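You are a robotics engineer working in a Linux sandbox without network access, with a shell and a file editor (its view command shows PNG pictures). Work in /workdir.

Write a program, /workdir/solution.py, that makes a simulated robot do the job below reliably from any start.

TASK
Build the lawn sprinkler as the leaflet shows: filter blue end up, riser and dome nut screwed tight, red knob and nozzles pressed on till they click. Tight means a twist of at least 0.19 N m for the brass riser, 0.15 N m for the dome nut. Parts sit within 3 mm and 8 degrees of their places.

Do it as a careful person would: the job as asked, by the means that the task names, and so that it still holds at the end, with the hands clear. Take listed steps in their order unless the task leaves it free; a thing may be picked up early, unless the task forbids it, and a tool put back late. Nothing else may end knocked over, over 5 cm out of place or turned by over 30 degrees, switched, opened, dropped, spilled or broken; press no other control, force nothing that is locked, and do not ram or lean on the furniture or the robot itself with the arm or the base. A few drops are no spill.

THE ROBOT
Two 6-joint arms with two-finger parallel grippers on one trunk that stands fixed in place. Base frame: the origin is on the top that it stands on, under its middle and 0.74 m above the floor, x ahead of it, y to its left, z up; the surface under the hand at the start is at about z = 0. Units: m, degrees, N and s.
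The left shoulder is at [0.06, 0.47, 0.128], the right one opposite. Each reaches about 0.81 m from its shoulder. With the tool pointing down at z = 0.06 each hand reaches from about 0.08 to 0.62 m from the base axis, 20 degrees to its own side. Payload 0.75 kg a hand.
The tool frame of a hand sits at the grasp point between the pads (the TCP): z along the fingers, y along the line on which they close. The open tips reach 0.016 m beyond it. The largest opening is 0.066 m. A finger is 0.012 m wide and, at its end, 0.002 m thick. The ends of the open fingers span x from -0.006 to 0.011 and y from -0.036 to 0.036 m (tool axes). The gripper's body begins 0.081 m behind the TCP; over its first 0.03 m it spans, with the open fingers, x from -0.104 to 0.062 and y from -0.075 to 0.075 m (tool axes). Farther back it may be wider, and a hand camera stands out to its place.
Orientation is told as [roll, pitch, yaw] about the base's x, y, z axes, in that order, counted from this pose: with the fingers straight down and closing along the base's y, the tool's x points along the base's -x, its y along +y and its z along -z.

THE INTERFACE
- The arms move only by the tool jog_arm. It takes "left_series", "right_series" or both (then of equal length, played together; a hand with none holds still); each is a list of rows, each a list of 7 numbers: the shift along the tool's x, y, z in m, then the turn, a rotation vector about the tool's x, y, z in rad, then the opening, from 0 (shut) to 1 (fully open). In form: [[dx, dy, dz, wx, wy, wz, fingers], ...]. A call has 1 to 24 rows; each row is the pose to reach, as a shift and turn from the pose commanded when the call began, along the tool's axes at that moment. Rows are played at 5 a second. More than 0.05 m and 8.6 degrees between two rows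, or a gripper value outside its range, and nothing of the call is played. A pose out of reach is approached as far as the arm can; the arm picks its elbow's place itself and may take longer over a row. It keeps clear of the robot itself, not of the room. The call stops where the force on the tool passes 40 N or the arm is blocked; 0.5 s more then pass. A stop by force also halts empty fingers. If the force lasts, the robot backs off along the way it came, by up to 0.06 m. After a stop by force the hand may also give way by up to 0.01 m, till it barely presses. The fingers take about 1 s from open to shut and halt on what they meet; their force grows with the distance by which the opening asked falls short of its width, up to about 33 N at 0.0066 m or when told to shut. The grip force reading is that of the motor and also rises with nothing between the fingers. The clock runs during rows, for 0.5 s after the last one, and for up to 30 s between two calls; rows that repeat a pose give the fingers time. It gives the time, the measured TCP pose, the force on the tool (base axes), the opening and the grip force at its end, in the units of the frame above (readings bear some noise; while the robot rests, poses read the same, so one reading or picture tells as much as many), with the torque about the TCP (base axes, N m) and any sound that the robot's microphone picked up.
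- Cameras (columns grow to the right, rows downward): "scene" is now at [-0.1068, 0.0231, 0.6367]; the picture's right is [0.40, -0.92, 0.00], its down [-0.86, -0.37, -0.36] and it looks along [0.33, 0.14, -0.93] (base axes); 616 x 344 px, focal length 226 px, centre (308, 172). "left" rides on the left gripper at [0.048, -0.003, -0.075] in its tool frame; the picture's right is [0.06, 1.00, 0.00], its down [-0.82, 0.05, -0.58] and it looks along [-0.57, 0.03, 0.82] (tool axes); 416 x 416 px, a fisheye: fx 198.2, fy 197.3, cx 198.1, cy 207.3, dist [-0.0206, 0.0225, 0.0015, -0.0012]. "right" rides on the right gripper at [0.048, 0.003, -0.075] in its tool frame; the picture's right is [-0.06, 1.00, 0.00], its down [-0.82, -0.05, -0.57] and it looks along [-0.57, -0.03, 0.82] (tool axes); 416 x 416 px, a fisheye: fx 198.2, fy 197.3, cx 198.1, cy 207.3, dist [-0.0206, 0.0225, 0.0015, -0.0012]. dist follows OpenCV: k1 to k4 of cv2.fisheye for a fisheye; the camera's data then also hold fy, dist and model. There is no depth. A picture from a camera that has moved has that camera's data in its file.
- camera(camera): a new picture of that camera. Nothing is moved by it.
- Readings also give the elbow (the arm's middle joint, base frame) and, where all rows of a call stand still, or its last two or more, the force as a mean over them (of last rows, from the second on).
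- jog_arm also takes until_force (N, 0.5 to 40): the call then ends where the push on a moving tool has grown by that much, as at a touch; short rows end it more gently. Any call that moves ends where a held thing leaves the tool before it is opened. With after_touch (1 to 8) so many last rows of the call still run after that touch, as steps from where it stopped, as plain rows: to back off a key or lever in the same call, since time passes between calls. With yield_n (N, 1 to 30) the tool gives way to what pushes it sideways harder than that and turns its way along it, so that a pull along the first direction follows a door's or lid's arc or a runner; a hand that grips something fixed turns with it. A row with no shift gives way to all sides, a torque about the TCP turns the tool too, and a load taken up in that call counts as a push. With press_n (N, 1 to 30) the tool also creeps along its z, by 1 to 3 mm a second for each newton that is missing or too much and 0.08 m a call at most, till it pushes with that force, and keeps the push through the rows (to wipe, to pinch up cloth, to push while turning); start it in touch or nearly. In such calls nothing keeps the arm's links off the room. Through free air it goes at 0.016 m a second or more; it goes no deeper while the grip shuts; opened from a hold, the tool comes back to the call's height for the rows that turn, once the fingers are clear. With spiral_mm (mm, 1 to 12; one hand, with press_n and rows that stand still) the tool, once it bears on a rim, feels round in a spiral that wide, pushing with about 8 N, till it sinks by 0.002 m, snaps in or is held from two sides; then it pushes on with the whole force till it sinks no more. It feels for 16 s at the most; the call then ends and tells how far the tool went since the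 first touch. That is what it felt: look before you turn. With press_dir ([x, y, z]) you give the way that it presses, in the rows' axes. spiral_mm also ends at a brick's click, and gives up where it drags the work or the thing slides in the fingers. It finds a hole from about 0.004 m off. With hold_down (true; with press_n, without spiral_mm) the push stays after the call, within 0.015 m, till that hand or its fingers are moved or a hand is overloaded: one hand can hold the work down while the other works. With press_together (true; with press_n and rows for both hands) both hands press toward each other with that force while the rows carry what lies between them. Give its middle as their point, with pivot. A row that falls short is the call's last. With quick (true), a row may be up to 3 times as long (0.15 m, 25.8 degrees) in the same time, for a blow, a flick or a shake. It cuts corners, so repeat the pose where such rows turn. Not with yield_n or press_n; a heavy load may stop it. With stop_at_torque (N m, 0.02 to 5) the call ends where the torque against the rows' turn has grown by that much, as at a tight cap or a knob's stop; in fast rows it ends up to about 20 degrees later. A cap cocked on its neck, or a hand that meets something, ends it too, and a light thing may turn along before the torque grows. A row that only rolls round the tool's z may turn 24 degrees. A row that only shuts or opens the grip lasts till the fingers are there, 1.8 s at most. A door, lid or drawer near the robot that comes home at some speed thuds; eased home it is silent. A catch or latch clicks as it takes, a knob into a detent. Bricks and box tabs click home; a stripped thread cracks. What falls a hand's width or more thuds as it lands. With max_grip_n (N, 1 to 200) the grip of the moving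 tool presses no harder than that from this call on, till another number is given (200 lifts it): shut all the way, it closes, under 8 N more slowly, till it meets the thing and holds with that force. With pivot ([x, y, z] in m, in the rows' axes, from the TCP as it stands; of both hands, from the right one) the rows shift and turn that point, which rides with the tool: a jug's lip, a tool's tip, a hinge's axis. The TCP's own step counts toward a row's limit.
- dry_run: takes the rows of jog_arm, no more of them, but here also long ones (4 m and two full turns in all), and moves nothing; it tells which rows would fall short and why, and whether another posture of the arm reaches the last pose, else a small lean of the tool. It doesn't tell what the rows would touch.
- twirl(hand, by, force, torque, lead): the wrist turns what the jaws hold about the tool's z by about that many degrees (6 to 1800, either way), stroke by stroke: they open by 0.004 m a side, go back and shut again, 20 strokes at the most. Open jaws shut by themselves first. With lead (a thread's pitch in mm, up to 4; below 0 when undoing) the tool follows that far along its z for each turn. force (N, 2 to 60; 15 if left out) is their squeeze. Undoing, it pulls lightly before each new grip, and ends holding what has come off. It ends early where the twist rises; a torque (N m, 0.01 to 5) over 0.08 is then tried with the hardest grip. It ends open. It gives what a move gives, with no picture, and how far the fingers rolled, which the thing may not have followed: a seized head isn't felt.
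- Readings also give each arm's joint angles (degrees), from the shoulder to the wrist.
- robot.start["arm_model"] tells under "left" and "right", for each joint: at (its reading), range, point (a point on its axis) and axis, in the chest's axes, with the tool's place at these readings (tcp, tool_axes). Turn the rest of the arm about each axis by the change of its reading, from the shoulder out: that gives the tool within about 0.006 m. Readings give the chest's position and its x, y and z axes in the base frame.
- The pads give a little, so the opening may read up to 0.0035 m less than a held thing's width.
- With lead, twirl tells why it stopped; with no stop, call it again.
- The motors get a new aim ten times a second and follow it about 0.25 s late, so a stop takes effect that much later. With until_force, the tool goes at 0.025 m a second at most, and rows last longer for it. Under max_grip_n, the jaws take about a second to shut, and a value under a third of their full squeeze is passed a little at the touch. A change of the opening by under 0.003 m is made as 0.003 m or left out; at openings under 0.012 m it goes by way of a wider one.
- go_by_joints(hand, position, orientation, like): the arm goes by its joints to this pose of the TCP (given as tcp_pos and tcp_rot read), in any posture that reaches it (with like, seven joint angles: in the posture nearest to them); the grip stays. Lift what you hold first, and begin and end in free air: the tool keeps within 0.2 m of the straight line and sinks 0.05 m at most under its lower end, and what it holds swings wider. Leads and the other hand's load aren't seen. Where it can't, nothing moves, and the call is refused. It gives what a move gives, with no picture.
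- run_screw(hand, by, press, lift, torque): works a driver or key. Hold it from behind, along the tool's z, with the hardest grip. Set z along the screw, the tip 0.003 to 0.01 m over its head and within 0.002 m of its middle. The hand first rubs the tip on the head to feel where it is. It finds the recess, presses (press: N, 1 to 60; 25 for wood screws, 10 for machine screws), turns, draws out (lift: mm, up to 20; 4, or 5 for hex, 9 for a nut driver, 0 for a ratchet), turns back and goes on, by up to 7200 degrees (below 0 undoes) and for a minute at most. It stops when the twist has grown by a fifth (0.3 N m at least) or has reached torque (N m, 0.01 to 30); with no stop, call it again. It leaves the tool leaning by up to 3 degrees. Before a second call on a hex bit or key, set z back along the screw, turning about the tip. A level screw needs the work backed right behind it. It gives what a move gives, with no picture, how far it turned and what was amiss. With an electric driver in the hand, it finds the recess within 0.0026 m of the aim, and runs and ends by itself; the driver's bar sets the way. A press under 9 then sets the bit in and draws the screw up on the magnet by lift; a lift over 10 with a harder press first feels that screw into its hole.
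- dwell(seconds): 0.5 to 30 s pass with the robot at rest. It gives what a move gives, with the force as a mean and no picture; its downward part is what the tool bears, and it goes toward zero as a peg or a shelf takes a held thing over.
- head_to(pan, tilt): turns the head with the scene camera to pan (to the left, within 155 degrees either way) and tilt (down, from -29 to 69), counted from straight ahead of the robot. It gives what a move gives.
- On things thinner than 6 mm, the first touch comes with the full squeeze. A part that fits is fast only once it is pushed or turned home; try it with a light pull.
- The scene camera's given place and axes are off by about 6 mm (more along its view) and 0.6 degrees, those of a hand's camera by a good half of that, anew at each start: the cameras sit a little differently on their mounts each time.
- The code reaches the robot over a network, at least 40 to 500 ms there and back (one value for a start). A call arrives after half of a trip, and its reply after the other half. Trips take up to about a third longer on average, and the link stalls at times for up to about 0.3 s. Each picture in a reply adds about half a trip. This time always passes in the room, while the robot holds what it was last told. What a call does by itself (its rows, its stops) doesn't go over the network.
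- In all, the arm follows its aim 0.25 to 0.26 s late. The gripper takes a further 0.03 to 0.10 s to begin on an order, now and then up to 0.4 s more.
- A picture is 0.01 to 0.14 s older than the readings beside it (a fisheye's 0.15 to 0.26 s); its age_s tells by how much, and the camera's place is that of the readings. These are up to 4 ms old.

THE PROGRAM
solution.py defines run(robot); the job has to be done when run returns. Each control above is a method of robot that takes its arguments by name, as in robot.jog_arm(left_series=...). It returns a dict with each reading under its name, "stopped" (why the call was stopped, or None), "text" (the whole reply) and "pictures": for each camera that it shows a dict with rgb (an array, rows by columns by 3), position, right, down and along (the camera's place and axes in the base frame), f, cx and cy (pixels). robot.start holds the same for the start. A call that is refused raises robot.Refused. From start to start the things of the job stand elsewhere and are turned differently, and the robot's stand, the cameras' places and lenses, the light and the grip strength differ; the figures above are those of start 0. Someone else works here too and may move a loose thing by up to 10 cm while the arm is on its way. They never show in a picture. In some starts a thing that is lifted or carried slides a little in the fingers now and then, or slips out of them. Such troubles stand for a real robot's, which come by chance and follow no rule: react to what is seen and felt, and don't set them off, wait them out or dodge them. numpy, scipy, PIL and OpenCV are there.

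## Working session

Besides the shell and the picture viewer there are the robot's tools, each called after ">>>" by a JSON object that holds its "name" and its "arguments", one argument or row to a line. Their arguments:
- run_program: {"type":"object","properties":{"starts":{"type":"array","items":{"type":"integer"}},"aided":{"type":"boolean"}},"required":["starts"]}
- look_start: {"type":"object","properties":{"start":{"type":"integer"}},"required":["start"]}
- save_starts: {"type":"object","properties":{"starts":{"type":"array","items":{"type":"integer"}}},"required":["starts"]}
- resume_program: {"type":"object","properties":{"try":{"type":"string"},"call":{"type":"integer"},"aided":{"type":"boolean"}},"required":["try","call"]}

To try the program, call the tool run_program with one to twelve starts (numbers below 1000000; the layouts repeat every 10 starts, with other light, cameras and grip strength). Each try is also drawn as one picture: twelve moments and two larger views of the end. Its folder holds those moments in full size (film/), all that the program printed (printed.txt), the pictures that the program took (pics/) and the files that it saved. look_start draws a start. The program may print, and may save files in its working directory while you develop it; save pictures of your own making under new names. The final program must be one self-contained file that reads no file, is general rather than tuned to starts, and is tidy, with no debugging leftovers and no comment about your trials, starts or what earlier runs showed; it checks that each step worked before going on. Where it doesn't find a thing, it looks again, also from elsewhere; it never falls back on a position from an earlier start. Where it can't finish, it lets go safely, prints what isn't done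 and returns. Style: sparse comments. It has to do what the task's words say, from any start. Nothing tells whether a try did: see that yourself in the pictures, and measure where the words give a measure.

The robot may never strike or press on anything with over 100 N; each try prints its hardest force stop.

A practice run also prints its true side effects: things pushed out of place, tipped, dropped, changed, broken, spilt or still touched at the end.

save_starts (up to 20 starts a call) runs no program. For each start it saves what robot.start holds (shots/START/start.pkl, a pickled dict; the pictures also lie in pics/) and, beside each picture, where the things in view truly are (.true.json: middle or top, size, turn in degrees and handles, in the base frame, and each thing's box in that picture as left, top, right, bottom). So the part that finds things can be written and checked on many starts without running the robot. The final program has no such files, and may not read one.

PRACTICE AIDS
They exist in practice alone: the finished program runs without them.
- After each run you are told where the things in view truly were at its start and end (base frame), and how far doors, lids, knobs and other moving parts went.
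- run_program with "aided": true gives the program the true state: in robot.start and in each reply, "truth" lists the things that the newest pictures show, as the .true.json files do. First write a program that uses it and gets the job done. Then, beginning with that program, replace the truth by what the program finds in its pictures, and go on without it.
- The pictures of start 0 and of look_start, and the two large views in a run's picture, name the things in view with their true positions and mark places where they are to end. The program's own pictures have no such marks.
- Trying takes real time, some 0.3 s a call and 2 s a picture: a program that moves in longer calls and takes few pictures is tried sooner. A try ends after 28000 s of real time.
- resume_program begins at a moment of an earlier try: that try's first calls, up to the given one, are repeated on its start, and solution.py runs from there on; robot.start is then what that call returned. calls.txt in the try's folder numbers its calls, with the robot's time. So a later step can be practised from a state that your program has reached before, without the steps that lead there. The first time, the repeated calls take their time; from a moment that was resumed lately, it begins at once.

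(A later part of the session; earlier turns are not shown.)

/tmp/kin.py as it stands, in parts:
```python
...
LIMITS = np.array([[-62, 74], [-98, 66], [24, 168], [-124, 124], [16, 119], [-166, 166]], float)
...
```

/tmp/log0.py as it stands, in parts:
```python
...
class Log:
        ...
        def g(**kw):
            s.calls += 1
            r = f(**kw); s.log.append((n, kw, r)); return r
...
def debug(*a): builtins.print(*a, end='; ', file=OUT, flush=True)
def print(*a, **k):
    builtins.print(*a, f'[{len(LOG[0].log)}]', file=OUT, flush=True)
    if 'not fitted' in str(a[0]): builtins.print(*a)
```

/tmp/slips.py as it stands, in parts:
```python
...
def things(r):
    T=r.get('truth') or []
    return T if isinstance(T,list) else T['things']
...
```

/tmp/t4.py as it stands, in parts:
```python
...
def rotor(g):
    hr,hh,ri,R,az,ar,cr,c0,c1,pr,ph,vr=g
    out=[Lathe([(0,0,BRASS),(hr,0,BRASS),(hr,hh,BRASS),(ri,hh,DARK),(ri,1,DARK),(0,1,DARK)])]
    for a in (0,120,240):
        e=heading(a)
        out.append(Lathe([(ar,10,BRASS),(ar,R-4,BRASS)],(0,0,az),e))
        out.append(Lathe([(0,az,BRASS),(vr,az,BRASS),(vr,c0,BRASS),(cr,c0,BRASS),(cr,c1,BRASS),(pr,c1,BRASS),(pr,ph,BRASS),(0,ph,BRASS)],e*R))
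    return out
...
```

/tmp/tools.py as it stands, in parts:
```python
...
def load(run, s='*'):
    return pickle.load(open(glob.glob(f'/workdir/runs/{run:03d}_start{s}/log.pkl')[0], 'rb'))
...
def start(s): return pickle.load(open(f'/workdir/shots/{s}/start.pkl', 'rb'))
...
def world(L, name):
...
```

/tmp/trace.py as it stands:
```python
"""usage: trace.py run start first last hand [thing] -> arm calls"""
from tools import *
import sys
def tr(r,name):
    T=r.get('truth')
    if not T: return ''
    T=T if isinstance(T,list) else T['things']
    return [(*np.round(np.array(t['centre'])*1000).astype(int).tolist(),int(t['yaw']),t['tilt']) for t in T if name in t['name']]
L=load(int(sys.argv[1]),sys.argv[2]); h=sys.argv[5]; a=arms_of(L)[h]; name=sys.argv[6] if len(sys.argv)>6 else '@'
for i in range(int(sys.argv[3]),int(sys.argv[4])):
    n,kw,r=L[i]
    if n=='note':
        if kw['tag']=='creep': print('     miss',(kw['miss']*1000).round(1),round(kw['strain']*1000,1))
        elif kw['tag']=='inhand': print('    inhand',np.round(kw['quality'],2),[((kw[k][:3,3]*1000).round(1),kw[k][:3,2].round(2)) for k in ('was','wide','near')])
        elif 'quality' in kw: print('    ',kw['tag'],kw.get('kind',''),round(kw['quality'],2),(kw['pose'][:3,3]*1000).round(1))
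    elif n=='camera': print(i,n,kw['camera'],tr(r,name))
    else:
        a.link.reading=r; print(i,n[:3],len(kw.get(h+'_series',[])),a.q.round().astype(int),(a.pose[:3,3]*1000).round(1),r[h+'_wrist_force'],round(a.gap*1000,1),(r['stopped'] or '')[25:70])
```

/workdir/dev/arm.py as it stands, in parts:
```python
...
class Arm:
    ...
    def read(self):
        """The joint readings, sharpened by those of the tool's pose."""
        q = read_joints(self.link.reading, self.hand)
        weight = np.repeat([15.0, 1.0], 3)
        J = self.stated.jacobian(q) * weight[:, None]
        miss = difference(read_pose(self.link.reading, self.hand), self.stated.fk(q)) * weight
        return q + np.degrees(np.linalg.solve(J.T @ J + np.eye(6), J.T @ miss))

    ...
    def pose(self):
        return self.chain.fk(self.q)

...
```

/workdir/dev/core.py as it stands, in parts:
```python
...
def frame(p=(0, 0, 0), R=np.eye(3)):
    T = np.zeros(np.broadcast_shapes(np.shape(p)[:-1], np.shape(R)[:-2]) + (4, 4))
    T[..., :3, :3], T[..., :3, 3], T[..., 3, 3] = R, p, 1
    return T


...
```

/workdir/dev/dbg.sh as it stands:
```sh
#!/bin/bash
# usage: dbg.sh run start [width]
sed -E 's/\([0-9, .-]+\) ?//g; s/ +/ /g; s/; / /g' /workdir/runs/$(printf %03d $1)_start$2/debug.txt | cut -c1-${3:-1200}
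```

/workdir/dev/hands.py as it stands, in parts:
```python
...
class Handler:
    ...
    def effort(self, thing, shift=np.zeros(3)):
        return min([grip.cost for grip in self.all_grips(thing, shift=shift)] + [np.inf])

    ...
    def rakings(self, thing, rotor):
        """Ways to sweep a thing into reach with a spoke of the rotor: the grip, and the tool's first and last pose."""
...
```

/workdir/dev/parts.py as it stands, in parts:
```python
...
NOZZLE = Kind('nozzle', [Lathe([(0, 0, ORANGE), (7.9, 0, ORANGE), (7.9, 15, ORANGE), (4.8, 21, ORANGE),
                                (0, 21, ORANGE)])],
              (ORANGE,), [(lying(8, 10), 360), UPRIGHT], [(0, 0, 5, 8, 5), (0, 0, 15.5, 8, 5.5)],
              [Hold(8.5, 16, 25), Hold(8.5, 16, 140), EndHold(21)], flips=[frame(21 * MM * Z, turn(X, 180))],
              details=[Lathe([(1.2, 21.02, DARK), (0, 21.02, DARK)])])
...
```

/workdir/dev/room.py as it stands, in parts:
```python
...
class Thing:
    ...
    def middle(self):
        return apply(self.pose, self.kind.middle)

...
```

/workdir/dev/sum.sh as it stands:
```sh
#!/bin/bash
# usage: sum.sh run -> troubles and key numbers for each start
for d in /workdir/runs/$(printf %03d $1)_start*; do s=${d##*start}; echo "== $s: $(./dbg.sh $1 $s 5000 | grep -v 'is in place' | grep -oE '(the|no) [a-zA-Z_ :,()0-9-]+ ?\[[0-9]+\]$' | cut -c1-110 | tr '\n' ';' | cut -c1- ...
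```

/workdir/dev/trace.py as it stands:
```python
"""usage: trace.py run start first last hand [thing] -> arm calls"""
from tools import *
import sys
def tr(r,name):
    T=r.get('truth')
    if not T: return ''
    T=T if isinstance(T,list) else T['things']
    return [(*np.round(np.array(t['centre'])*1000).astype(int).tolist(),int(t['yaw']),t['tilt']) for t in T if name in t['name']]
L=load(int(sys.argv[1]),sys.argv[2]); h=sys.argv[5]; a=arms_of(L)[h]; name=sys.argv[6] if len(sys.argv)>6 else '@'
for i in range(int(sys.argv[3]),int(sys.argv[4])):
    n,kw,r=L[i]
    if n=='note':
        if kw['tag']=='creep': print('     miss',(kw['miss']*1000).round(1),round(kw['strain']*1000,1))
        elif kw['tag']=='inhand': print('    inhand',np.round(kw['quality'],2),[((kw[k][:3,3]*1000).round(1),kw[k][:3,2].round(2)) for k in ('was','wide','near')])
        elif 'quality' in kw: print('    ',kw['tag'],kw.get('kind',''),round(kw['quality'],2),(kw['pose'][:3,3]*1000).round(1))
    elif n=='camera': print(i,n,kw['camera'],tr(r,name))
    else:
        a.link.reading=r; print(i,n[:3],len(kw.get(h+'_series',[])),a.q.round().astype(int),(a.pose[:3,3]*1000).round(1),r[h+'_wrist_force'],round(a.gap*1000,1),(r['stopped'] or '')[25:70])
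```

>>> {"name": "run_program", "arguments": {
  "starts": [59,65,66,67,68,69,70,73],
  "aided": true
}}

```text
start 59: the program ran to its end; ended at 2337 s after 1319 calls; force stops 0; side effects: none; picture: runs/045_start59/film.png
truly, at the start (base frame, m): sprinkler foot middle [0.392, 0.111, 0.023], turned 42.0 degrees; water filter middle [0.517, -0.015, 0.018], turned -119.0 degrees; nylon bush middle [0.146, -0.129, 0.018], turned 73.0 degrees; nylon bush middle [0.161, -0.081, 0.018], turned 73.0 degrees; sprinkler rotor middle [0.479, 0.415, 0.016], turned -113.0 degrees; brass riser middle [0.149, -0.26, 0.013], turned 157.0 degrees; spray nozzle middle [0.609, 0.204, 0.008], turned 141.0 degrees; spray nozzle middle [0.315, 0.211, 0.008], turned 143.0 degrees; spray nozzle middle [0.663, 0.076, 0.008], turned 43.0 degrees; dome nut middle [0.47, 0.006, 0.012], turned -120.0 degrees; flow knob middle [0.203, 0.071, 0.008], turned 150.0 degrees; parts board middle [0.161, -0.079, 0.01], turned 73.0 degrees; leaflet middle [0.142, 0.254, 0.133], turned 37.0 degrees
truly, at the end (base frame, m): sprinkler foot middle [0.392, 0.114, 0.023], turned 47.0 degrees; nylon bush middle [0.378, 0.099, 0.134], turned 98.0 degrees; sprinkler rotor middle [0.368, 0.086, 0.118], turned 142.0 degrees; brass riser middle [0.378, 0.099, 0.091], turned -174.0 degrees; spray nozzle middle [0.352, 0.162, 0.137], turned 122.0 degrees; spray nozzle middle [0.445, 0.09, 0.137], turned 110.0 degrees; spray nozzle middle [0.337, 0.046, 0.137], turned -59.0 degrees; dome nut middle [0.378, 0.099, 0.151], turned -91.0 degrees; flow knob middle [0.42, 0.144, 0.044], turned -174.0 degrees

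start 65: the program ran to its end; ended at 2136 s after 1116 calls; force stops 0; side effects: none; picture: runs/045_start65/film.png
truly, at the start (base frame, m): sprinkler foot middle [0.318, 0.022, 0.023], turned -44.0 degrees; water filter middle [0.299, -0.126, 0.018], turned -99.0 degrees; nylon bush middle [0.531, -0.18, 0.018], turned 127.0 degrees; nylon bush middle [0.501, -0.139, 0.018], turned 127.0 degrees; sprinkler rotor middle [0.133, 0.171, 0.016], turned -128.0 degrees; brass riser middle [0.518, -0.263, 0.013], turned -54.0 degrees; spray nozzle middle [0.16, 0.34, 0.008], turned 23.0 degrees; spray nozzle middle [0.075, 0.01, 0.008], turned -69.0 degrees; spray nozzle middle [0.099, 0.345, 0.008], turned 23.0 degrees; dome nut middle [0.598, -0.139, 0.012], turned 161.0 degrees; flow knob middle [0.397, -0.219, 0.008], turned -31.0 degrees; leaflet middle [0.183, -0.297, 0.133], turned 150.0 degrees
truly, at the end (base frame, m): sprinkler foot middle [0.317, 0.023, 0.023], turned -44.0 degrees; nylon bush middle [0.301, 0.038, 0.134], turned 171.0 degrees; sprinkler rotor middle [0.317, 0.032, 0.118], turned -111.0 degrees; brass riser middle [0.302, 0.038, 0.091], turned 62.0 degrees; spray nozzle middle [0.248, -0.004, 0.137], turned 44.0 degrees; spray nozzle middle [0.291, 0.105, 0.137], turned -23.0 degrees; spray nozzle middle [0.364, 0.013, 0.137], turned 119.0 degrees; dome nut middle [0.302, 0.038, 0.151], turned -105.0 degrees; flow knob middle [0.346, -0.006, 0.044], turned -110.0 degrees

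start 66: the program ran to its end; ended at 2320 s after 1176 calls; force stops 0; side effects: none; picture: runs/045_start66/film.png
truly, at the start (base frame, m): sprinkler foot middle [0.191, 0.141, 0.023], turned -138.0 degrees; water filter middle [0.287, 0.236, 0.018], turned 124.0 degrees; nylon bush middle [0.398, 0.469, 0.018], turned -112.0 degrees; nylon bush middle [0.38, 0.423, 0.018], turned -112.0 degrees; sprinkler rotor middle [0.028, -0.174, 0.016], turned 146.0 degrees; brass riser middle [0.141, 0.334, 0.013], turned -4.0 degrees; spray nozzle middle [0.037, 0.165, 0.008], turned -126.0 degrees; spray nozzle middle [-0.019, 0.211, 0.008], turned 99.0 degrees; spray nozzle middle [0.093, -0.022, 0.008], turned -139.0 degrees; dome nut middle [0.191, 0.42, 0.012], turned -55.0 degrees; flow knob middle [0.442, 0.353, 0.008], turned 166.0 degrees; parts board middle [0.379, 0.421, 0.01], turned -112.0 degrees; leaflet middle [0.525, 0.07, 0.133], turned -151.0 degrees
truly, at the end (base frame, m): sprinkler foot middle [0.192, 0.144, 0.023], turned -136.0 degrees; sprinkler rotor middle [0.19, 0.156, 0.118], turned 98.0 degrees; brass riser middle [0.207, 0.159, 0.091], turned -115.0 degrees; spray nozzle middle [-0.041, 0.195, 0.008], turned 121.0 degrees; spray nozzle middle [0.248, 0.105, 0.137], turned 118.0 degrees; spray nozzle middle [0.232, 0.221, 0.137], turned 66.0 degrees; dome nut middle [0.207, 0.159, 0.151], turned -139.0 degrees; flow knob middle [0.162, 0.116, 0.044], turned -152.0 degrees
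not fitted: nozzle

start 67: the program ran to its end; ended at 1937 s after 1059 calls; force stops 0; side effects: none; picture: runs/045_start67/film.png
truly, at the start (base frame, m): sprinkler foot middle [0.302, -0.095, 0.023], turned 24.0 degrees; water filter middle [0.163, -0.352, 0.018], turned 169.0 degrees; nylon bush middle [0.219, -0.385, 0.018], turned 84.0 degrees; nylon bush middle [0.225, -0.335, 0.018], turned 84.0 degrees; sprinkler rotor middle [0.068, 0.188, 0.016], turned 74.0 degrees; brass riser middle [0.076, -0.098, 0.013], turned 77.0 degrees; spray nozzle middle [0.219, 0.138, 0.008], turned -140.0 degrees; spray nozzle middle [0.127, 0.073, 0.008], turned 66.0 degrees; spray nozzle middle [0.203, 0.298, 0.008], turned 24.0 degrees; dome nut middle [0.252, -0.472, 0.012], turned 35.0 degrees; flow knob middle [0.299, -0.384, 0.008], turned 164.0 degrees; parts board middle [0.225, -0.333, 0.01], turned 84.0 degrees
truly, at the end (base frame, m): sprinkler foot middle [0.301, -0.093, 0.023], turned 22.0 degrees; sprinkler rotor middle [0.273, -0.115, 0.118], turned 150.0 degrees; brass riser middle [0.282, -0.1, 0.091], turned -177.0 degrees; spray nozzle middle [0.248, -0.159, 0.137], turned -12.0 degrees; spray nozzle middle [0.349, -0.1, 0.137], turned 22.0 degrees; spray nozzle middle [0.247, -0.042, 0.137], turned 1.0 degrees; dome nut middle [0.282, -0.1, 0.151], turned -126.0 degrees; flow knob middle [0.34, -0.077, 0.044], turned 162.0 degrees

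start 68: the program ran to its end; ended at 2334 s after 1326 calls; force stops 0; side effects: none; picture: runs/045_start68/film.png
truly, at the start (base frame, m): sprinkler foot middle [0.291, 0.113, 0.023], turned -103.0 degrees; water filter middle [0.038, -0.141, 0.018], turned -26.0 degrees; nylon bush middle [0.108, -0.168, 0.018], turned 92.0 degrees; nylon bush middle [0.107, -0.118, 0.018], turned 92.0 degrees; sprinkler rotor middle [0.009, 0.271, 0.016], turned 147.0 degrees; brass riser middle [0.287, -0.371, 0.013], turned -149.0 degrees; spray nozzle middle [0.215, 0.282, 0.008], turned 121.0 degrees; spray nozzle middle [0.06, 0.124, 0.008], turned -175.0 degrees; spray nozzle middle [0.321, 0.274, 0.008], turned 87.0 degrees; dome nut middle [0.193, -0.333, 0.012], turned 75.0 degrees; flow knob middle [-0.008, -0.297, 0.008], turned 178.0 degrees
truly, at the end (base frame, m): sprinkler foot middle [0.29, 0.109, 0.023], turned -102.0 degrees; nylon bush middle [0.295, 0.13, 0.134], turned 107.0 degrees; sprinkler rotor middle [0.293, 0.113, 0.118], turned 174.0 degrees; brass riser middle [0.295, 0.13, 0.091], turned -119.0 degrees; spray nozzle middle [0.24, 0.17, 0.137], turned 69.0 degrees; spray nozzle middle [0.288, 0.063, 0.137], turned 20.0 degrees; spray nozzle middle [0.356, 0.158, 0.137], turned -116.0 degrees; dome nut middle [0.295, 0.13, 0.151], turned 81.0 degrees; flow knob middle [0.282, 0.069, 0.044], turned 142.0 degrees

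start 69: the program ran to its end; ended at 2155 s after 1269 calls; force stops 0; side effects: none; picture: runs/045_start69/film.png
truly, at the start (base frame, m): sprinkler foot middle [0.392, 0.111, 0.023], turned 42.0 degrees; water filter middle [0.517, -0.015, 0.018], turned -118.0 degrees; nylon bush middle [0.146, -0.129, 0.018], turned 73.0 degrees; nylon bush middle [0.161, -0.081, 0.018], turned 73.0 degrees; sprinkler rotor middle [0.479, 0.415, 0.016], turned -113.0 degrees; brass riser middle [0.149, -0.26, 0.013], turned 157.0 degrees; spray nozzle middle [0.609, 0.204, 0.008], turned 141.0 degrees; spray nozzle middle [0.315, 0.211, 0.008], turned 143.0 degrees; spray nozzle middle [0.663, 0.076, 0.008], turned 43.0 degrees; dome nut middle [0.47, 0.007, 0.012], turned -120.0 degrees; flow knob middle [0.203, 0.071, 0.008], turned 150.0 degrees; parts board middle [0.161, -0.079, 0.01], turned 73.0 degrees; leaflet middle [0.142, 0.254, 0.133], turned 38.0 degrees
truly, at the end (base frame, m): sprinkler foot middle [0.391, 0.111, 0.023], turned 41.0 degrees; nylon bush middle [0.375, 0.098, 0.134], turned 21.0 degrees; sprinkler rotor middle [0.366, 0.083, 0.118], turned 148.0 degrees; brass riser middle [0.375, 0.097, 0.091], turned -180.0 degrees; spray nozzle middle [0.343, 0.158, 0.137], turned 134.0 degrees; spray nozzle middle [0.443, 0.096, 0.137], turned 32.0 degrees; spray nozzle middle [0.339, 0.04, 0.137], turned -82.0 degrees; dome nut middle [0.375, 0.097, 0.151], turned 114.0 degrees; flow knob middle [0.422, 0.138, 0.044], turned -179.0 degrees

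start 70: the program ran to its end; ended at 2020 s after 1048 calls; force stops 0; side effects: none; picture: runs/045_start70/film.png
truly, at the start (base frame, m): sprinkler foot middle [0.157, 0.073, 0.023], turned -90.0 degrees; water filter middle [0.09, -0.241, 0.018], turned -89.0 degrees; nylon bush middle [0.354, -0.164, 0.018], turned 108.0 degrees; nylon bush middle [0.339, -0.117, 0.018], turned 108.0 degrees; sprinkler rotor middle [0.313, 0.336, 0.016], turned -76.0 degrees; brass riser middle [0.03, -0.11, 0.013], turned -17.0 degrees; spray nozzle middle [0.278, 0.195, 0.008], turned -6.0 degrees; spray nozzle middle [0.196, 0.524, 0.008], turned 153.0 degrees; spray nozzle middle [0.201, 0.211, 0.008], turned 16.0 degrees; dome nut middle [0.346, 0.085, 0.012], turned -105.0 degrees; flow knob middle [0.216, -0.259, 0.008], turned -132.0 degrees; parts board middle [0.338, -0.115, 0.01], turned 108.0 degrees
truly, at the end (base frame, m): sprinkler foot middle [0.196, 0.073, 0.023], turned -89.0 degrees; nylon bush middle [0.195, 0.095, 0.134], turned 62.0 degrees; sprinkler rotor middle [0.203, 0.11, 0.118], turned -27.0 degrees; brass riser middle [0.196, 0.094, 0.091], turned -116.0 degrees; spray nozzle middle [0.226, 0.156, 0.137], turned -96.0 degrees; spray nozzle middle [0.128, 0.091, 0.137], turned 74.0 degrees; spray nozzle middle [0.233, 0.038, 0.137], turned 43.0 degrees; dome nut middle [0.196, 0.094, 0.151], turned 73.0 degrees; flow knob middle [0.197, 0.032, 0.044], turned -173.0 degrees

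start 73: the simulator could not run this start; take another
```

```bash
cd /workdir/dev; ./sum.sh 45 600; ./dbg.sh 45 66 330 | sed -n '1p;8,40p'; for s in 59 65 66 67 68 69 70; do ./dbg.sh 45 $s 9000 | grep -E "(riser|nut) is in place" | sed -E 's/.*(left|felt) (\[[^]]*\])/\2/; s/-?[0-9]+:0?//g; s/r ([0-9]+) -?[0-9.]+/r\1/g' | cut -c1-260; done
```

```text
== 59: the left arm was held up: stopped in row 14 (left hand): the held thing left the tool the commanded pose is no;the sprinkler is built [2190];
== 65: the sprinkler is built [1868];
== 66: the nozzle is not where it was [273];no grip on the nozzle was found [306];no grip on the nozzle was found [339];no grip on the nozzle was found [372];the filter is not home [522];no grip on the nozzle was found [1903];no grip on the nozzle was found [1937];no grip on the nozzle was found [1971];no grip on the nozzle was found [2004];no grip on the nozzle was found [2038];no grip on the nozzle was found [2072];no grip on the nozzle was found [2107];no grip on the nozzle was found [2140];the nozzle could not be fitted [2140];
== 67: the sprinkler is built [1761];
== 68: the nozzle is not where it was [1671];the sprinkler is built [2193];
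== 69: no grip on the nozzle was found [374];the nozzle is not where it was [1598];the sprinkler is built [2168];
== 70: the nozzle is not where it was [1208];the sprinkler is built [1739];
left [ 0.01 0.43 0.03 -3.02 -1.74 1.46] [216.5 159.42] -136.9 right [ 0. -0.22 -0.28 0.81 -0.63 5.25] [209.2 156.37] -138.3 take nozzle l 1 4.7 set [28. 30.]  take nozzle l 55 3.0 the nozzle is not where it was [273]
take riser l 70 2.7 set [34. 25.]  take riser l -45 1.9 set [38. 28.] up take riser l 0 0.4 gate [-0.1 -0.1] left [ 1. -2.6 12.1] felt [ 0.9 -0.8 5.8] r 309 5.7 r 299 3.6 r 299 3.0 48:0.11 44:0.19 42:0.21 41:0.19 39:0.26 38:0.21 36:0.20 34:0.22 32:0.19 30:0.19 28:0.24 26:0.23 25:0.27 23:0.21 22:0.20 20:0.23 18:0.24 17:0.24 16:0.
take bush l -10 0.6 gate [-0.2 0.4] left [-0. -0. -0.2]  rise 0.4 0.44 the bush is in place [1128]
take rotor r -35 1.9 set [21. -4.] up take rotor l -10 1.2 gate [-0.6 -0.1] left [-0.1 -0.6 -0. ]  rise -0.6 0.81 the rotor is in place [1294]
take bush l -10 0.6 gate [0.1 0. ] left [ 0.2 -0.4 0.3]  rise 0.1 0.65 the bush is in place [1386]
take dome nut l -17 1.4 set [35. 28.] up take dome nut l 0 0.7 gate [-0.4 0.2] left [-0.4 0.8 8.1] felt [-0.2 0.8 7.9] r 154 6.8 r 299 5.0 r 304 4.8 r 299 3.5 r 299 2.8 r 299 0.3 r 299 -0.7 -56:0.29 -57:0.20 -58:0.24 -59:0.26 -60:0.29 -61:0.26 -62:0.29 r 206 -3.0 113:0.24 113:0.27 112:0.28 111:0.26 110:0.29 109:0.33  rise -0.6 0
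spin [9 8 8 7 7 7 3 8 9 9 9 9] take nozzle l 55 2.6 set [31. 28.] up take nozzle l -5 0.6 gate [-0.5 0.3] left [-0. -0.7 3.1] -0.0,-0.2 0.0,-0.2 0.2,-0.2 0.3,-0.1 2.6,0.3 3.0,1.1 3.0,1.1 9 125.6 0 13 120.3 1  the nozzle is in place [1775]
spin [10 10 9 9 8 7 2 7 7 8 8 9] take nozzle l -45 5.9 set [31. 28.] up take nozzle l -5 0.6 gate [ 0.1 -0.1] left [ 1.5 -0.9 4.5] -0.0,-0.0 -0.1,0.0 -0.2,-0.1 -0.2,0.0 -0.1,-0.1 0.0,-0.0 0.3,-0.3 0.4,-0.3 2.4,-0.2 2.4,-0.1 2.5,0.0 9 127.4 0 13 126.2 0 17 124.7 0 21 121.1 1  the nozzle is in place [1902]
spin [9 8 8 8 9 9 4 8 8 8 8 8] no grip on the nozzle was found [1903]
spin [9 8 8 8 9 9 4 8 8 8 8 8] no grip on the nozzle was found [1937]
spin [9 8 8 9 9 9 4 8 8 8 8 8] no grip on the nozzle was found [1971]
spin [9 9 8 9 9 9 5 8 8 8 8 8] no grip on the nozzle was found [2004]
spin [9 9 8 9 9 9 5 8 8 8 8 8] no grip on the nozzle was found [2038]
spin [9 9 9 9 9 9 5 8 8 8 8 8] no grip on the nozzle was found [2072]
spin [9 9 8 9 9 9 5 9 8 8 8 8] no grip on the nozzle was found [2107]
spin [ 9 9 9 9 9 10 5 8 8 8 8 8] no grip on the nozzle was found [2140]
the nozzle could not be fitted [2140]
not fitted: nozzle [2142]
[ 0.4 -0.5 5.3] .18 .19 .16 .17 .19 .20 .26 .19 .20 .20 .21 .21 .15 .21 .22 .21 .20 .23 .20 .21 .20 .18 .18 .18 .22 r122 .09 .10 .14 .14 .15 .14 .15 .11 .12 .17 .11 .15 .19 .18 .17 .12 .17 .15 .20 .20 .15 .23 .16 .18 .18 r114 r299 r299 .35 .43 r236 .43  rise 0
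[-0.9 0.6 2.6] r254 r299 r299 r299 r299 r298 r299 .32 r159 .16 .22 .19 .21 .18 .24 .20 .10 .18 .26 .30  rise -1.3 0.88 the dome nut is in place [1715]
[-0.7 -0.8 6.4] r184 r298 r299 .38 r290 .39  rise -0.4 0.74 the riser is in place [685]
[-0.1 -0.1 5. ] r304 r299 r299 r299 r299 r299 r304 .24 .23 .23 .29 r45 .26 .26 .26 .27 .33  rise -0.2 0.8 the dome nut is in place [1348]
[ 0.9 -0.8 5.8] r309 r299 r299 .11 .19 .21 .19 .26 .21 .20 .22 .19 .19 .24 .23 .27 .21 .20 .23 .24 .24 .25 .25 .27 .24 .27 .35 .35 r136 .31 .30 .36 r30 .37  rise -0.0 0.7 the riser is in place [1008]
[-0.2 0.8 7.9] r154 r299 r304 r299 r299 r299 r299 .29 .20 .24 .26 .29 .26 .29 r206 .24 .27 .28 .26 .29 .33  rise -0.6 0.88 the dome nut is in place [1652]
[0.3 0.2 5.6] r124 r299 r299 r299 .28 .25 .28 .33 .34 .36 r47 .38  rise -0.1 0.76 the riser is in place [664]
[2.5 2.7 2.2] r144 r299 r304 r299 r299 r299 r304 .26 .22 .23 .27 .26 .24 .25 .23 r248 .27 .28 .30  rise -1.0 0.87 the dome nut is in place [1202]
[ 2.3 -5.1 8.1] .17 .17 .13 .18 .15 .18 .17 .15 .18 .14 .13 .17 .19 .18 .17 .18 .15 .17 .13 .22 .20 .20 .22 .20 .16 r142 r269 r299 r299 .24 .24 .25 .29 .26 .31 .32 .33 .34 .36 .38 r47 .40  rise 0.6 0.7 the riser is in place [801]
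[ 0.1 -0. 5.2] r204 r299 r304 r299 r299 r299 r298 .32 r154 .35  rise 0.2 0.9 the dome nut is in place [1572]
[ 0.3 -0.1 5.5] r234 r299 r299 .40 r241 .39  rise 0.4 0.71 the riser is in place [874]
[-1.6 -1.1 6.4] r289 r299 r304 r299 r299 r299 r299 .26 .25 .28 .25 .24 .29 r63 .34  rise 0.5 0.89 the dome nut is in place [1593]
[ 0. -0.1 4.3] r314 r299 r299 .36 r158 .39  rise -1.2 0.61 the riser is in place [675]
[ 0.4 -1.1 5.7] r254 r299 r299 r299 r299 r304 r299 .13 .12 .11 -0.05 .09 .25 .23 .23 .23 .25 .27 -0.02 .04 .08 .23 .23 .26 .24 .31 r115 .18 .11 .10 .13 .07 .10 .11 .04 -0.07 .14 .22 .31  rise -0.6 0.75 the dome nut is in place [1202]
```

```bash
cd /workdir/dev; export PYTHONPATH=$PYTHONPATH:.; cat > /tmp/t.py <<'EOF'
from tools import *
import os, re
print([j['range'] for j in start(0)['arm_model']['left']['joints']] if os.path.exists('/workdir/shots/0') else '')
for run in (41, 42, 43, 44, 45):
    for d in sorted(glob.glob(f'/workdir/runs/{run:03d}_start*')):
        if not os.path.exists(d + '/log.pkl'): continue
        L = pickle.load(open(d + '/log.pkl', 'rb'))
        m = re.findall(r'the ([a-z ]+) (?:is not where it was|has moved) \[(\d+)\]', open(d + '/debug.txt').read())
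        for name, i in m[:1]:
            i = int(i); key = name.split()[-1]; seq = []
            def at(rng):
                out = []
                for j in rng:
                    T = L[j][2].get('truth') if L[j][0] == 'camera' else None
                    if T:
                        for t in (T if isinstance(T, list) else T['things']):
                            if key in t['name'] and t['centre'][2] < 0.03 and all(np.linalg.norm(np.array(t['centre']) - o[0]) > 0.006 for o in out): out.append((np.array(t['centre']), t['yaw']))
                return out
            a = at(range(1, i - 8)); b = [p for p in at(range(i - 3, min(len(L), i + 25))) if all(np.linalg.norm(p[0] - o[0]) > 0.006 for o in a)]
            if b and a:
                o = min(a, key=lambda o: np.linalg.norm(o[0] - b[0][0]))
                print(d[14:], i, name, (o[0][:2] * 100).round(), '->', ((b[0][0] - o[0])[:2] * 100).round(1), round(np.linalg.norm(b[0][0] - o[0]) * 100, 1), 'turn', round(b[0][1] - o[1]))
        del L
EOF
python3 /tmp/t.py
```

```text
Traceback (most recent call last):
  File "/tmp/t.py", line 3, in <module>
    print([j['range'] for j in start(0)['arm_model']['left']['joints']] if os.path.exists('/workdir/shots/0') else '')
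                               ~~~~~~~~~~~~~~~~~~~~~~~~~~~~~^^^^^^^^^^
KeyError: 'joints'
```

```bash
cd /workdir/dev; export PYTHONPATH=$PYTHONPATH:.; sed -i "3s/.*/print(re.findall(r\"'range': (\\\\[[^]]*\\\\])\", str(start(0)['arm_model']['left'])))/" /tmp/t.py; python3 /tmp/t.py
```

```text
['[[-175.0, 175.0]']
041_start30 1137 nozzle [28. 20.] -> [ 2.9 -7.5] 8.0 turn -110
041_start36 318 red knob [44. 35.] -> [ 3.4 -5.8] 6.7 turn 3
042_start25 1099 dome nut [ 60. -14.] -> [-3.3  7.6] 8.3 turn -3
042_start46 933 rotor [  3. -17.] -> [ 3.9 -5. ] 6.3 turn 0
043_start42 1670 nozzle [49.  6.] -> [-8.9 -8.1] 12.0 turn 143
044_start57 226 red knob [ 30. -38.] -> [1.8 5. ] 5.3 turn 2
044_start60 1188 nozzle [28. 20.] -> [ 2.5 -6.3] 6.8 turn -103
044_start62 1087 dome nut [ 52. -40.] -> [ 1.3 -4.9] 5.1 turn -6
044_start64 1489 nozzle [66. 29.] -> [-4.7  2.8] 5.5 turn 53
045_start66 273 nozzle [-2. 21.] -> [-2.2 -1.6] 2.7 turn 22
045_start68 1671 nozzle [28. 27.] -> [ 1.7 -0.1] 1.7 turn -215
045_start70 1208 nozzle [28. 20.] -> [ 3.3 -6.5] 7.3 turn -104
```

```bash
cd /workdir/dev; export PYTHONPATH=$PYTHONPATH:.; python3 -c "
from tools import *
m = start(0)['arm_model']['left']; print(m['range'], m['at'])"; grep -ln "dry_run" *.py | head; ls
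```

```text
[[-175.0, 175.0], [-104.0, 70.0], [0.0, 0.0], [2.0, 178.0], [-175.0, 175.0], [-105.0, 126.0], [-175.0, 175.0]] [48.87, -2.14, 0.0, 73.37, 0.02, 109.87, 48.75]
e3.py
e6.py
e7.py
arm.py
arm0.py
bak10
base0.py
core.py
corpus.py
dbg.sh
e.py
e1.py
e10.py
e11.py
e12.py
e13.py
e14.py
e15.py
e2.py
e3.py
e4.py
e5.py
e6.py
e7.py
e8.py
e9.py
ed.py
final.sh
gauge.py
hands.py
hands_old.py
head.py
inh.py
inhlib.py
inhset.py
job.py
job_old.py
jumps.py
kin.py
lagv.py
layouts.pkl
lint.py
log0.py
main.py
mc.py
mc2.py
mk.sh
notes.py
notes2.py
nz.py
ov.py
parts.py
plan.py
pv.py
regress.py
replay.py
resume.py
room.py
scout.py
sight.py
slips.py
span.py
state.py
sum.sh
t1.py
t2.py
tools.py
tr.py
trace.py
why.py
```

```bash
cd /workdir/dev; cat e6.py | head -40; echo ------; cat e7.py | head -40; for d in ../runs/00[3-9]_*; do echo $d; head -c 700 $d/printed.txt; echo; done 2>/dev/null | cut -c1-260 | head -70
```

```text
import re
def body(robot):
    R = A0(robot, 'right', np.zeros(6)); L = A0(robot, 'left', np.zeros(6))
    L.gbj(np.array([-10, -30, 100, 0, 90, 0.])); R.gbj(np.array([20, -10, 90, 0, 90, 0.]))
    T0 = R.ch.fk(R.qc)
    out = []
    rng = np.random.default_rng(0)
    def probe(Ta, Tb, tag, g=1):
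        rows = []
        qa = R.ch.ik(Ta)
        if qa is None or R.ch.ik(Tb) is None or np.any(qa < LIMITS[:, 0]) or np.any(qa > LIMITS[:, 1]): return
        for T in [R.ch.fk(R.qc + (qa - R.qc) * t) for t in (0.33, 0.66, 1)] + [Tb]:
            D = inv(T0) @ T
            rows.append([*map(float, D[:3, 3]), *map(float, rotvec(D[:3, :3])), g])
        r = robot._r.dry_run(right_series=rows)
        out.append((tag, Ta, Tb, r['text']))
    for i in range(330):
        phi = rng.uniform(-120, 45); z = rng.choice([0.02, 0.02, 0.1, 0.2, 0.35]); Rr = grip_axes(rng.uniform(-180, 180), rng.choice([0, 0, 20, 45, -30]))
        probe(frame(0.27 * heading(phi) + z * Z, Rr), frame(z * Z - 0.02 * heading(phi), Rr), 'mast')
    for i in range(110):
        phi = rng.uniform(0, 100); z = rng.choice([0.02, 0.02, 0.1]); Rr = grip_axes(rng.uniform(-180, 180), rng.choice([0, 0, -20, 30, -30]))
        s = np.array([0.06, -0.47, z])
        probe(frame(s + 0.33 * heading(phi), Rr), frame(s + 0.05 * heading(phi), Rr), 'self')
    pickle.dump(out, open('dry.pkl', 'wb'))
    # stiffness
    R.grip(0)
    for p, az, pitch in (((0.4, -0.2), 40, 0), ((0.5, -0.28), 30, 0), ((0.3, -0.28), 40, 0), ((0.5, -0.28), 30, 40)):
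        R.to(frame([*p, 0.08], grip_axes(az, pitch)))
        R.to(frame([*p, 0.04], grip_axes(az, pitch)))
        Tc = R.ch.fk(R.qc)
        for k in range(24):
            d = Tc[:3, :3].T @ (-Z * 0.003)
            r = robot.jog_arm(right_series=[[*map(float, d), 0, 0, 0, 0]] * 2)
            Tc = shifted(Tc, -Z * 0.003)
            robot.note(tag='press', qc=R.ch.ik(Tc), p=p)
            if r['stopped'] or np.linalg.norm(r['right_wrist_force']) > 33: break
        print(p, k, r['stopped'], r['right_wrist_force'], r['right_tcp_pos'], Tc[:3, 3])
        robot.jog_arm(right_series=[[*map(float, Tc[:3, :3].T @ (Z * 0.02 * (i + 1))), 0, 0, 0, 0] for i in range(4)])
------
def body(robot):
    A = {h: A0(robot, h, np.zeros(6)) for h in CH}
    for a in A.values(): a.gbj(np.array([0, -30, 100, 0, 90, 0.]))
    for h, a in A.items():
        T0 = a.ch.fk(a.qc)
        for q23 in ((-30, 100, 90), (-60, 120, 60), (0, 110, 70), (-10, 60, 90), (-20, 140, 60), (20, 80, 80), (-80, 140, 90)):
            for sgn in (1, -1):
                Q = [[0, q23[0], q23[1], 0, q23[2], 0]] + [[sgn * k, q23[0], q23[1], 0, q23[2], 0] for k in (20, 40, 60, 70, 74, 76, 78, 80, 84, 88, 92, 96, 100, 110, 120, 140)]
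                rows = [[*map(float, D[:3, 3]), *map(float, rotvec(D[:3, :3])), 1] for D in [inv(T0) @ a.ch.fk(np.array(q, float)) for q in Q]]
                print(h, q23, sgn, robot.dry_run(**{h + '_series': rows})['text'][20:200])
    a = A['right']
    for q1 in (76, 80, 90, 100):
        try:
            a.gbj(np.array([q1, -30, 120, 0, 90, 0.])); print(q1, a.r['right_joint angles'])
        except robot.Refused as e: print(q1, e)
../runs/003_start16
time_s: 2.5
left_tcp_pos: [0.4421, 0.2219, 0.1939]
left_tcp_rot: [0.5, -24.5, -60.6]
left_wrist_force: [-1.5, 0.2, 1.1]
left_moment: [0.02, 0.03, 0.05]
left_finger_gap: 0.066
left_grasp_force: 0.1
left_joint angles: [27.5, 5.3, 0.0, 93.5, 14.5, 60.9, -37.8]
left_elbow: [0.1369, 0.43, 0.4212]
right_tcp_pos: [0.3943, -0.4697, 0.2021]
right_tcp_rot: [0.0, 1.1, 0.3]
right_wrist_force: [-0.4, 0.3, -1.0]
right_moment: [-0.04, -0.04, -0.02]
right_finger_gap: 0.066
right_grasp_force: 0.0
right_joint angles: [0.1, -3.7, 0.0, 99.3, 0.0, 85.6, -0.3]
right_elbow: [0.1, -0.4699, 0.431]
left joints allow a turn about the tool's z of: [130.0, -210.0]
chest position: [0.0001, 0.0, 0.1281]
chest axes: [[1.0,
../runs/004_start16

../runs/005_start16
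arrive cmd [0. 0. 0.] read [ 2.6  6.1 -0.6] rot [ 0.4 -0.6  0.7] [67.9, 4.3, 0.0, 112.2, -0.8, 63.8, 8.9] [-1.1, 1.3, 0.9] 2.7
dwell cmd [0. 0. 0.] read [ 2.8  5.5 -1.4] rot [ 0.4 -0.7  0.6] [67.9, 4.4, 0.0, 112.2, -0.8, 63.6, 8.9] [-1.3, 1.4, 0.3] 5.5
dwell cmd [0. 0. 0.] read [ 2.8  5.1 -1.5] rot [ 0.4 -0.7  0.5] [68.0, 4.4, 0.0, 112.1, -0.9, 63.6, 8.8] [0.2, 1.6, 0.7] 11.2
step cmd [1. 0. 0.] read [ 2.7  5.  -1.9] rot [ 0.5 -0.6  0.5] [68.0, 4.5, 0.0, 112.1, -0.9, 63.6, 8.8] [-2.1, 2.5, -0.8] 12.2
step cmd [2. 0. 0.] read [ 3.  5. -2.] rot [ 0.5 -0.6  0.3] [68.0, 4.6, 0.0, 112.1, -0.9, 63.6, 8.6] [-0.4, 2.7, 0.6] 13.2
step cmd [3. 0. 0.] read [ 3.   4.5 -2.3] rot [ 0.6 -0.6  0.2] [68.0, 4
../runs/007_start17
left 6.2 None [ 1.  1. -1.  1. -1. -1.] [ 0.12 -0.4  -0.97  0.29  0.05 -0.52] [ 0.11 -0.5  -0.95  0.28  0.12 -0.31]
left 8.8 None [-1. -1.  1.  1. -1.  1.] [-0.18 -2.04  0.06  0.66 -0.39  0.28] [-0.17 -1.85 -0.32  0.4   0.05  0.04]
left 14.1 None [ 1.  1. -1. -1.  1.  1.] [ 0.34 -0.54 -0.98 -0.25  0.1   0.53] [ 0.33 -0.56 -0.93 -0.25  0.07  0.52]
left 18.6 None [ 1. -1.  1.  1. -1. -1.] [ 0.29 -2.24  0.01  0.24 -0.42 -0.42] [ 0.28 -2.22  0.04  0.25 -0.46 -0.44]
left 23.7 None [-1. -1.  1. -1. -1.  1.] [-0.26 -1.61 -0.23 -0.24 -0.32  0.6 ] [-0.24 -1.58 -0.3  -0.26 -0.21  0.5 ]
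left 26.9 None [-1.  1.  1.  1.  1. -1.] [-0.17 -1.05  0.01  0.43 -0.33 -0.17] [-0.15 -1.04  0.02  0.45 -0.4  -0.32]

../runs/008_start17
0.0661 0.0
0.0528 0.1
0.0399 0.1
0.0258 0.0
0.0129 0.1
0.0 20.9
0.0661 0.0
0.0528 0.0
0.0399 0.0
0.0258 0.1
0.0129 0.0
0.0 21.1
refused it found no way there; nothing moved
refused it found no way there; nothing moved
refused it found no way there; nothing moved
refused it found no way there; nothing moved
refused it found no way there; nothing moved

../runs/009_start16
(0.4, -0.2) 15 None [-9.1, -7.8, 33.1] [0.4021, -0.1999, 0.0156] [ 0.4 -0.2 -0. ]
(0.5, -0.28) 16 None [-13.5, -6.8, 31.9] [0.5018, -0.2801, 0.0159] [ 0.5  -0.28 -0.  ]
(0.3, -0.28) 12 None [-9.3, -7.9, 36.3] [0.3028, -0.2789, 0.0155] [ 0.3  -0.28  0.01]
(0.5, -0.28) 23 None [-3.6, -6.2, 22.3] [0.518, -0.2867, -0.001] [ 0.5  -0.28 -0.02]
```

```bash
cd /workdir/dev; cut -c1-210 ../runs/010_*/printed.txt | awk 'NR<=6 || NR>28'; python3 - <<'EOF'
import pickle,glob
for f in glob.glob('/workdir/shots/*/start.pkl')[:12]:
    s=pickle.load(open(f,'rb')); print(s['left_joint angles'][0], s['right_joint angles'][0], end=' | ')
EOF
```

```text
left (-30, 100, 90) 1  short: row 8, 9, 10, 11, 12, 13, 14, 15, 16, 17 (row 8: the arm would meet the robot's body; short by 0.006 m and 1.0 degrees; no clear posture reaches the last pose from here)
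left (-30, 100, 90) -1  short: row 5, 6, 7, 8, 9, 10, 11, 12, 13, 14, 15, 16, 17 (row 5: the arm would meet the robot's body; short by 0.02 m and 4.0 degrees; no clear posture reaches the last pose from 
left (-60, 120, 60) 1  short: row 7, 8, 9, 10, 11, 12, 13, 14, 15, 16, 17 (row 7: the arm would meet the robot's body; short by 0.009 m and 3.0 degrees; no clear posture reaches the last pose from here;
left (-60, 120, 60) -1  short: row 5, 6, 7, 8, 9, 10, 11, 12, 13, 14, 15, 16, 17 (row 5: the arm would meet the robot's body; short by 0.024 m and 7.0 degrees; no clear posture reaches the last pose from
left (0, 110, 70) 1  short: row 8, 9, 10, 11, 12, 13, 14, 15, 16, 17 (row 8: the arm would meet the robot's body; short by 0.009 m and 1.0 degrees; no clear posture reaches the last pose from here)
left (0, 110, 70) -1  short: row 5, 6, 7, 8, 9, 10, 11, 12, 13, 14, 15, 16, 17 (row 5: the arm would meet the robot's body; short by 0.028 m and 5.0 degrees; no clear posture reaches the last pose from
76 [75.6, -29.5, 0.0, 120.2, 0.0, 90.0, -0.2]
80 it found no way there; nothing moved
90 it found no way there; nothing moved
100 it found no way there; nothing moved
51.1 53.9 | 49.1 55.3 | 49.5 53.3 | 23.5 64.1 | 49.3 62.4 | 53.5 40.9 | 38.1 -27.5 | 2.5 0.1 | 60.9 40.2 | 49.0 56.7 | 49.3 -0.2 | 15.2 62.3 | 
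```

```bash
cd /workdir/dev; export PYTHONPATH=$PYTHONPATH:.; cat > moved.py <<'EOF'
"""usage: moved.py run start... -> when loose things on the table changed their true place"""
from tools import *
import sys
run = int(sys.argv[1])
for s in sys.argv[2:]:
    L = load(run, s); last = {}; out = []
    for j, (n, kw, r) in enumerate(L):
        T = r.get('truth') if n in ('camera', 'start') else None
        for t in [] if not T else T if isinstance(T, list) else T['things']:
            c, name = np.array(t['centre']), t['name'].split()[-1]
            known = last.setdefault(name, [])
            if c[2] > 0.03 and name not in ('leaflet', 'riser'): continue
            near = [k for k in known if np.linalg.norm(k[0][:2] - c[:2]) < 0.006]
            if near: near[0][1] = j
            else:
                if j > 60 and (len(known) >= (3 if name == 'nozzle' else 2 if name == 'bush' else 1)) and c[2] < 0.025: out.append(f"{name}@{j}:{(c[:2] * 100).round(1)}" + (f" prev seen {[(tuple((k[0][:2]*100).round().astype(int).tolist()), k[1]) for k in known]}" if name == 'nozzle' else ''))
                known.append([c, j])
    print(s, *out, sep='\n  ')
EOF
python3 moved.py 45 70 68 | cut -c1-230; ./dbg.sh 45 70 250 | sed -n '1p;8,9p'
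```

```text
70
  foot@270:[19.7  7.3]
  nozzle@1205:[31.1 13. ] prev seen [((28, 20), 1195), ((20, 52), 1195), ((20, 21), 1195)]
  nozzle@1287:[27.3 24.2] prev seen [((28, 20), 1195), ((20, 52), 1263), ((20, 21), 1263), ((31, 13), 1247)]
  nozzle@1334:[27.2 27.8] prev seen [((28, 20), 1195), ((20, 52), 1308), ((20, 21), 1308), ((31, 13), 1247), ((27, 24), 1291)]
68
  knob@294:[27.2 -8. ]
  filter@412:[26.9 -4.5]
  bush@846:[26.9 -7.9]
  rotor@1013:[12.6 18.7]
  nut@1341:[27.  -4.3]
  nozzle@1623:[27.5 27.1] prev seen [((22, 28), 1623), ((6, 12), 1623), ((32, 27), 1578)]
  nozzle@1668:[29.2 27. ] prev seen [((22, 28), 1668), ((6, 12), 1668), ((32, 27), 1578), ((28, 27), 1627)]
left [-0. 0.13 0.13 0.77 -1.38 -3.91] [159.92 92.9 ] -91.0 right [ 0.02 0.1 0.23 -3.22 -0.82 0.26] [169.18 89.43] -91.7 drag [40. 0.] [0. 0.] take foot l -17 0.9 take red knob r -17 1.0 gate [ 0.1 -0.2] left [-0.1 0.6 0.9] 9 36.4 0 13 35.1 1  the red
spin [11 11 11 10 8 8 3 7 8 8 9 10] take nozzle l 90 0.8 the nozzle is not where it was [1208]
spin [11 11 11 10 8 8 3 7 8 8 9 10] take nozzle l -90 0.8 set [27. 24.]  take nozzle l -45 2.0 set [28. 28.] up take nozzle l -5 0.6 gate [0.4 0.2] left [ 0.9 -0.4 4.3] -0.0,-0.0 0.0,-0.0 0.0,-0.0 -0.2,0.2 1.0,0.2 1.4,0.2 2.8,0.3 2.8,0.4 2.9,0.5 9 12
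```

```bash
cd /workdir/dev; export PYTHONPATH=$PYTHONPATH:.; python3 trace.py 45 70 1194 1207 left nozzle | cut -c1-200; python3 moved.py 41 30 | head -4 | cut -c1-200;  python3 moved.py 44 60 | head -4 | cut -c1-200; for r in "42 20" "43 40" "43 50" "40 20" "40 10"; do python3 moved.py $r 2>/dev/null | grep -m1 nozzle | cut -c1-150; done
```

```text
1194 jog 18 [40  3 99 39 80 -8] [260.8 134.1 207.6] [2.6, -2.8, 0.8] 65.9 
1195 camera left [(278, 195, 8, -6, 90), (196, 524, 8, 153, 90), (201, 211, 8, 16, 90)]
     foot  0.96 [198.4  93.1   0.6]
     foot rotor 0.86 [198.8  92.7 101.3]
     mark dome nut 0.0 [199.1  92.8 146.8]
     mark confirm dome nut 0.83 [199.7  93.1 138.7]
     mark confirm dome nut 0.82 [199.8  93.3 138.9]
     mark confirm dome nut 0.8 [199.9  93.7 139.2]
1203 jog 24 [  52    4  108    0   59 -134] [301.8 165.1 107.7] [0.0, -0.1, 1.3] 30.9 
1204 jog 4 [  52    7  114    0   59 -134] [280.7 192.1  63.7] [-0.2, 0.3, 1.0] 30.9 
1205 camera left [(311, 130, 8, -110, 90), (196, 524, 8, 153, 90), (201, 211, 8, 16, 90)]
     refresh nozzle 0.0 [291.2 191.    6.3]
30
  foot@262:[20.1  7.4]
  nozzle@1134:[30.7 12. ] prev seen [((28, 20), 1124), ((20, 52), 1124), ((20, 21), 1124)]
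  nozzle@1214:[27.3 24.1] prev seen [((28, 20), 1124), ((20, 52), 1186), ((20, 21), 1186), ((31, 12), 1172)]
60
  foot@258:[20.4  7.4]
  nozzle@1185:[30.3 13.2] prev seen [((28, 20), 1176), ((20, 52), 1176), ((20, 21), 1176)]
  nozzle@1258:[27.2 24.3] prev seen [((28, 20), 1176), ((20, 52), 1236), ((20, 21), 1236), ((30, 13), 1220)]
  nozzle@1162:[27.5 23.8] prev seen [((28, 20), 1118), ((20, 52), 1133), ((20, 21), 1133)]
  nozzle@1167:[30.6 17.4] prev seen [((28, 20), 1127), ((20, 52), 1142), ((20, 21), 1142)]
```

```bash
cd /workdir/dev; export PYTHONPATH=$PYTHONPATH:.; cat > /tmp/t.py <<'EOF'
from tools import *
import time
L = load(45, '66'); room, job = world(L, 'step0'); H = job.hands
for t in room.things: print(t.kind.name, (t.middle*1000).round(), end='; ')
thing = min([t for t in room.things if t.kind is NOZZLE], key=lambda t: t.middle[0]); rotor = room.things[1]
print(H.effort(thing), len(list(H.rakings(thing, rotor))))
for p in ((0.22, -0.05), (0.3, -0.1), (0.4, 0.25)):
    rotor.pose = frame([*p, 0], rotor.pose[:3, :3])
    R = sorted(H.rakings(thing, rotor), key=lambda w: w[0].cost)
    print(p, len(R), [(round(g.cost, 1), g.arm.hand, int(g.pitch), ((b-a)[:2,3]*1000).round(), (a[:2,3]*1000).round()) for g, a, b in R[:2]], flush=True)
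for lim in (75, 76, 77, 78):
    LIMITS[0, 1] = lim; print(lim, H.effort(thing))
EOF
python3 /tmp/t.py
```

```text
foot [210. 156.  23.]; rotor [  41. -159.   15.]; riser [145. 336.  12.]; red knob [164. 114.  44.]; dome nut [195. 422.   9.]; nozzle [ 96. -21.   7.]; nozzle [275. 310.   8.]; nozzle [-38. 197.   9.]; filter [291. 237.  15.]; board [384. 423.   7.]; bush [385. 425.  15.]; bush [403. 471.  15.]; inf 0
(0.22, -0.05) 19 [(np.float64(23.8), 'left', -45, array([ 8., 58.]), array([ 18., 161.])), (np.float64(24.1), 'left', 45, array([ 8., 58.]), array([ 24., 157.]))]
(0.3, -0.1) 0 []
(0.4, 0.25) 233 [(np.float64(22.2), 'left', 45, array([ 35., -46.]), array([-10., 252.])), (np.float64(22.2), 'left', -40, array([ 39., -68.]), array([  0., 250.]))]
75 inf
76 4.351565734731345
77 4.155866087137009
78 3.885047365293362
```

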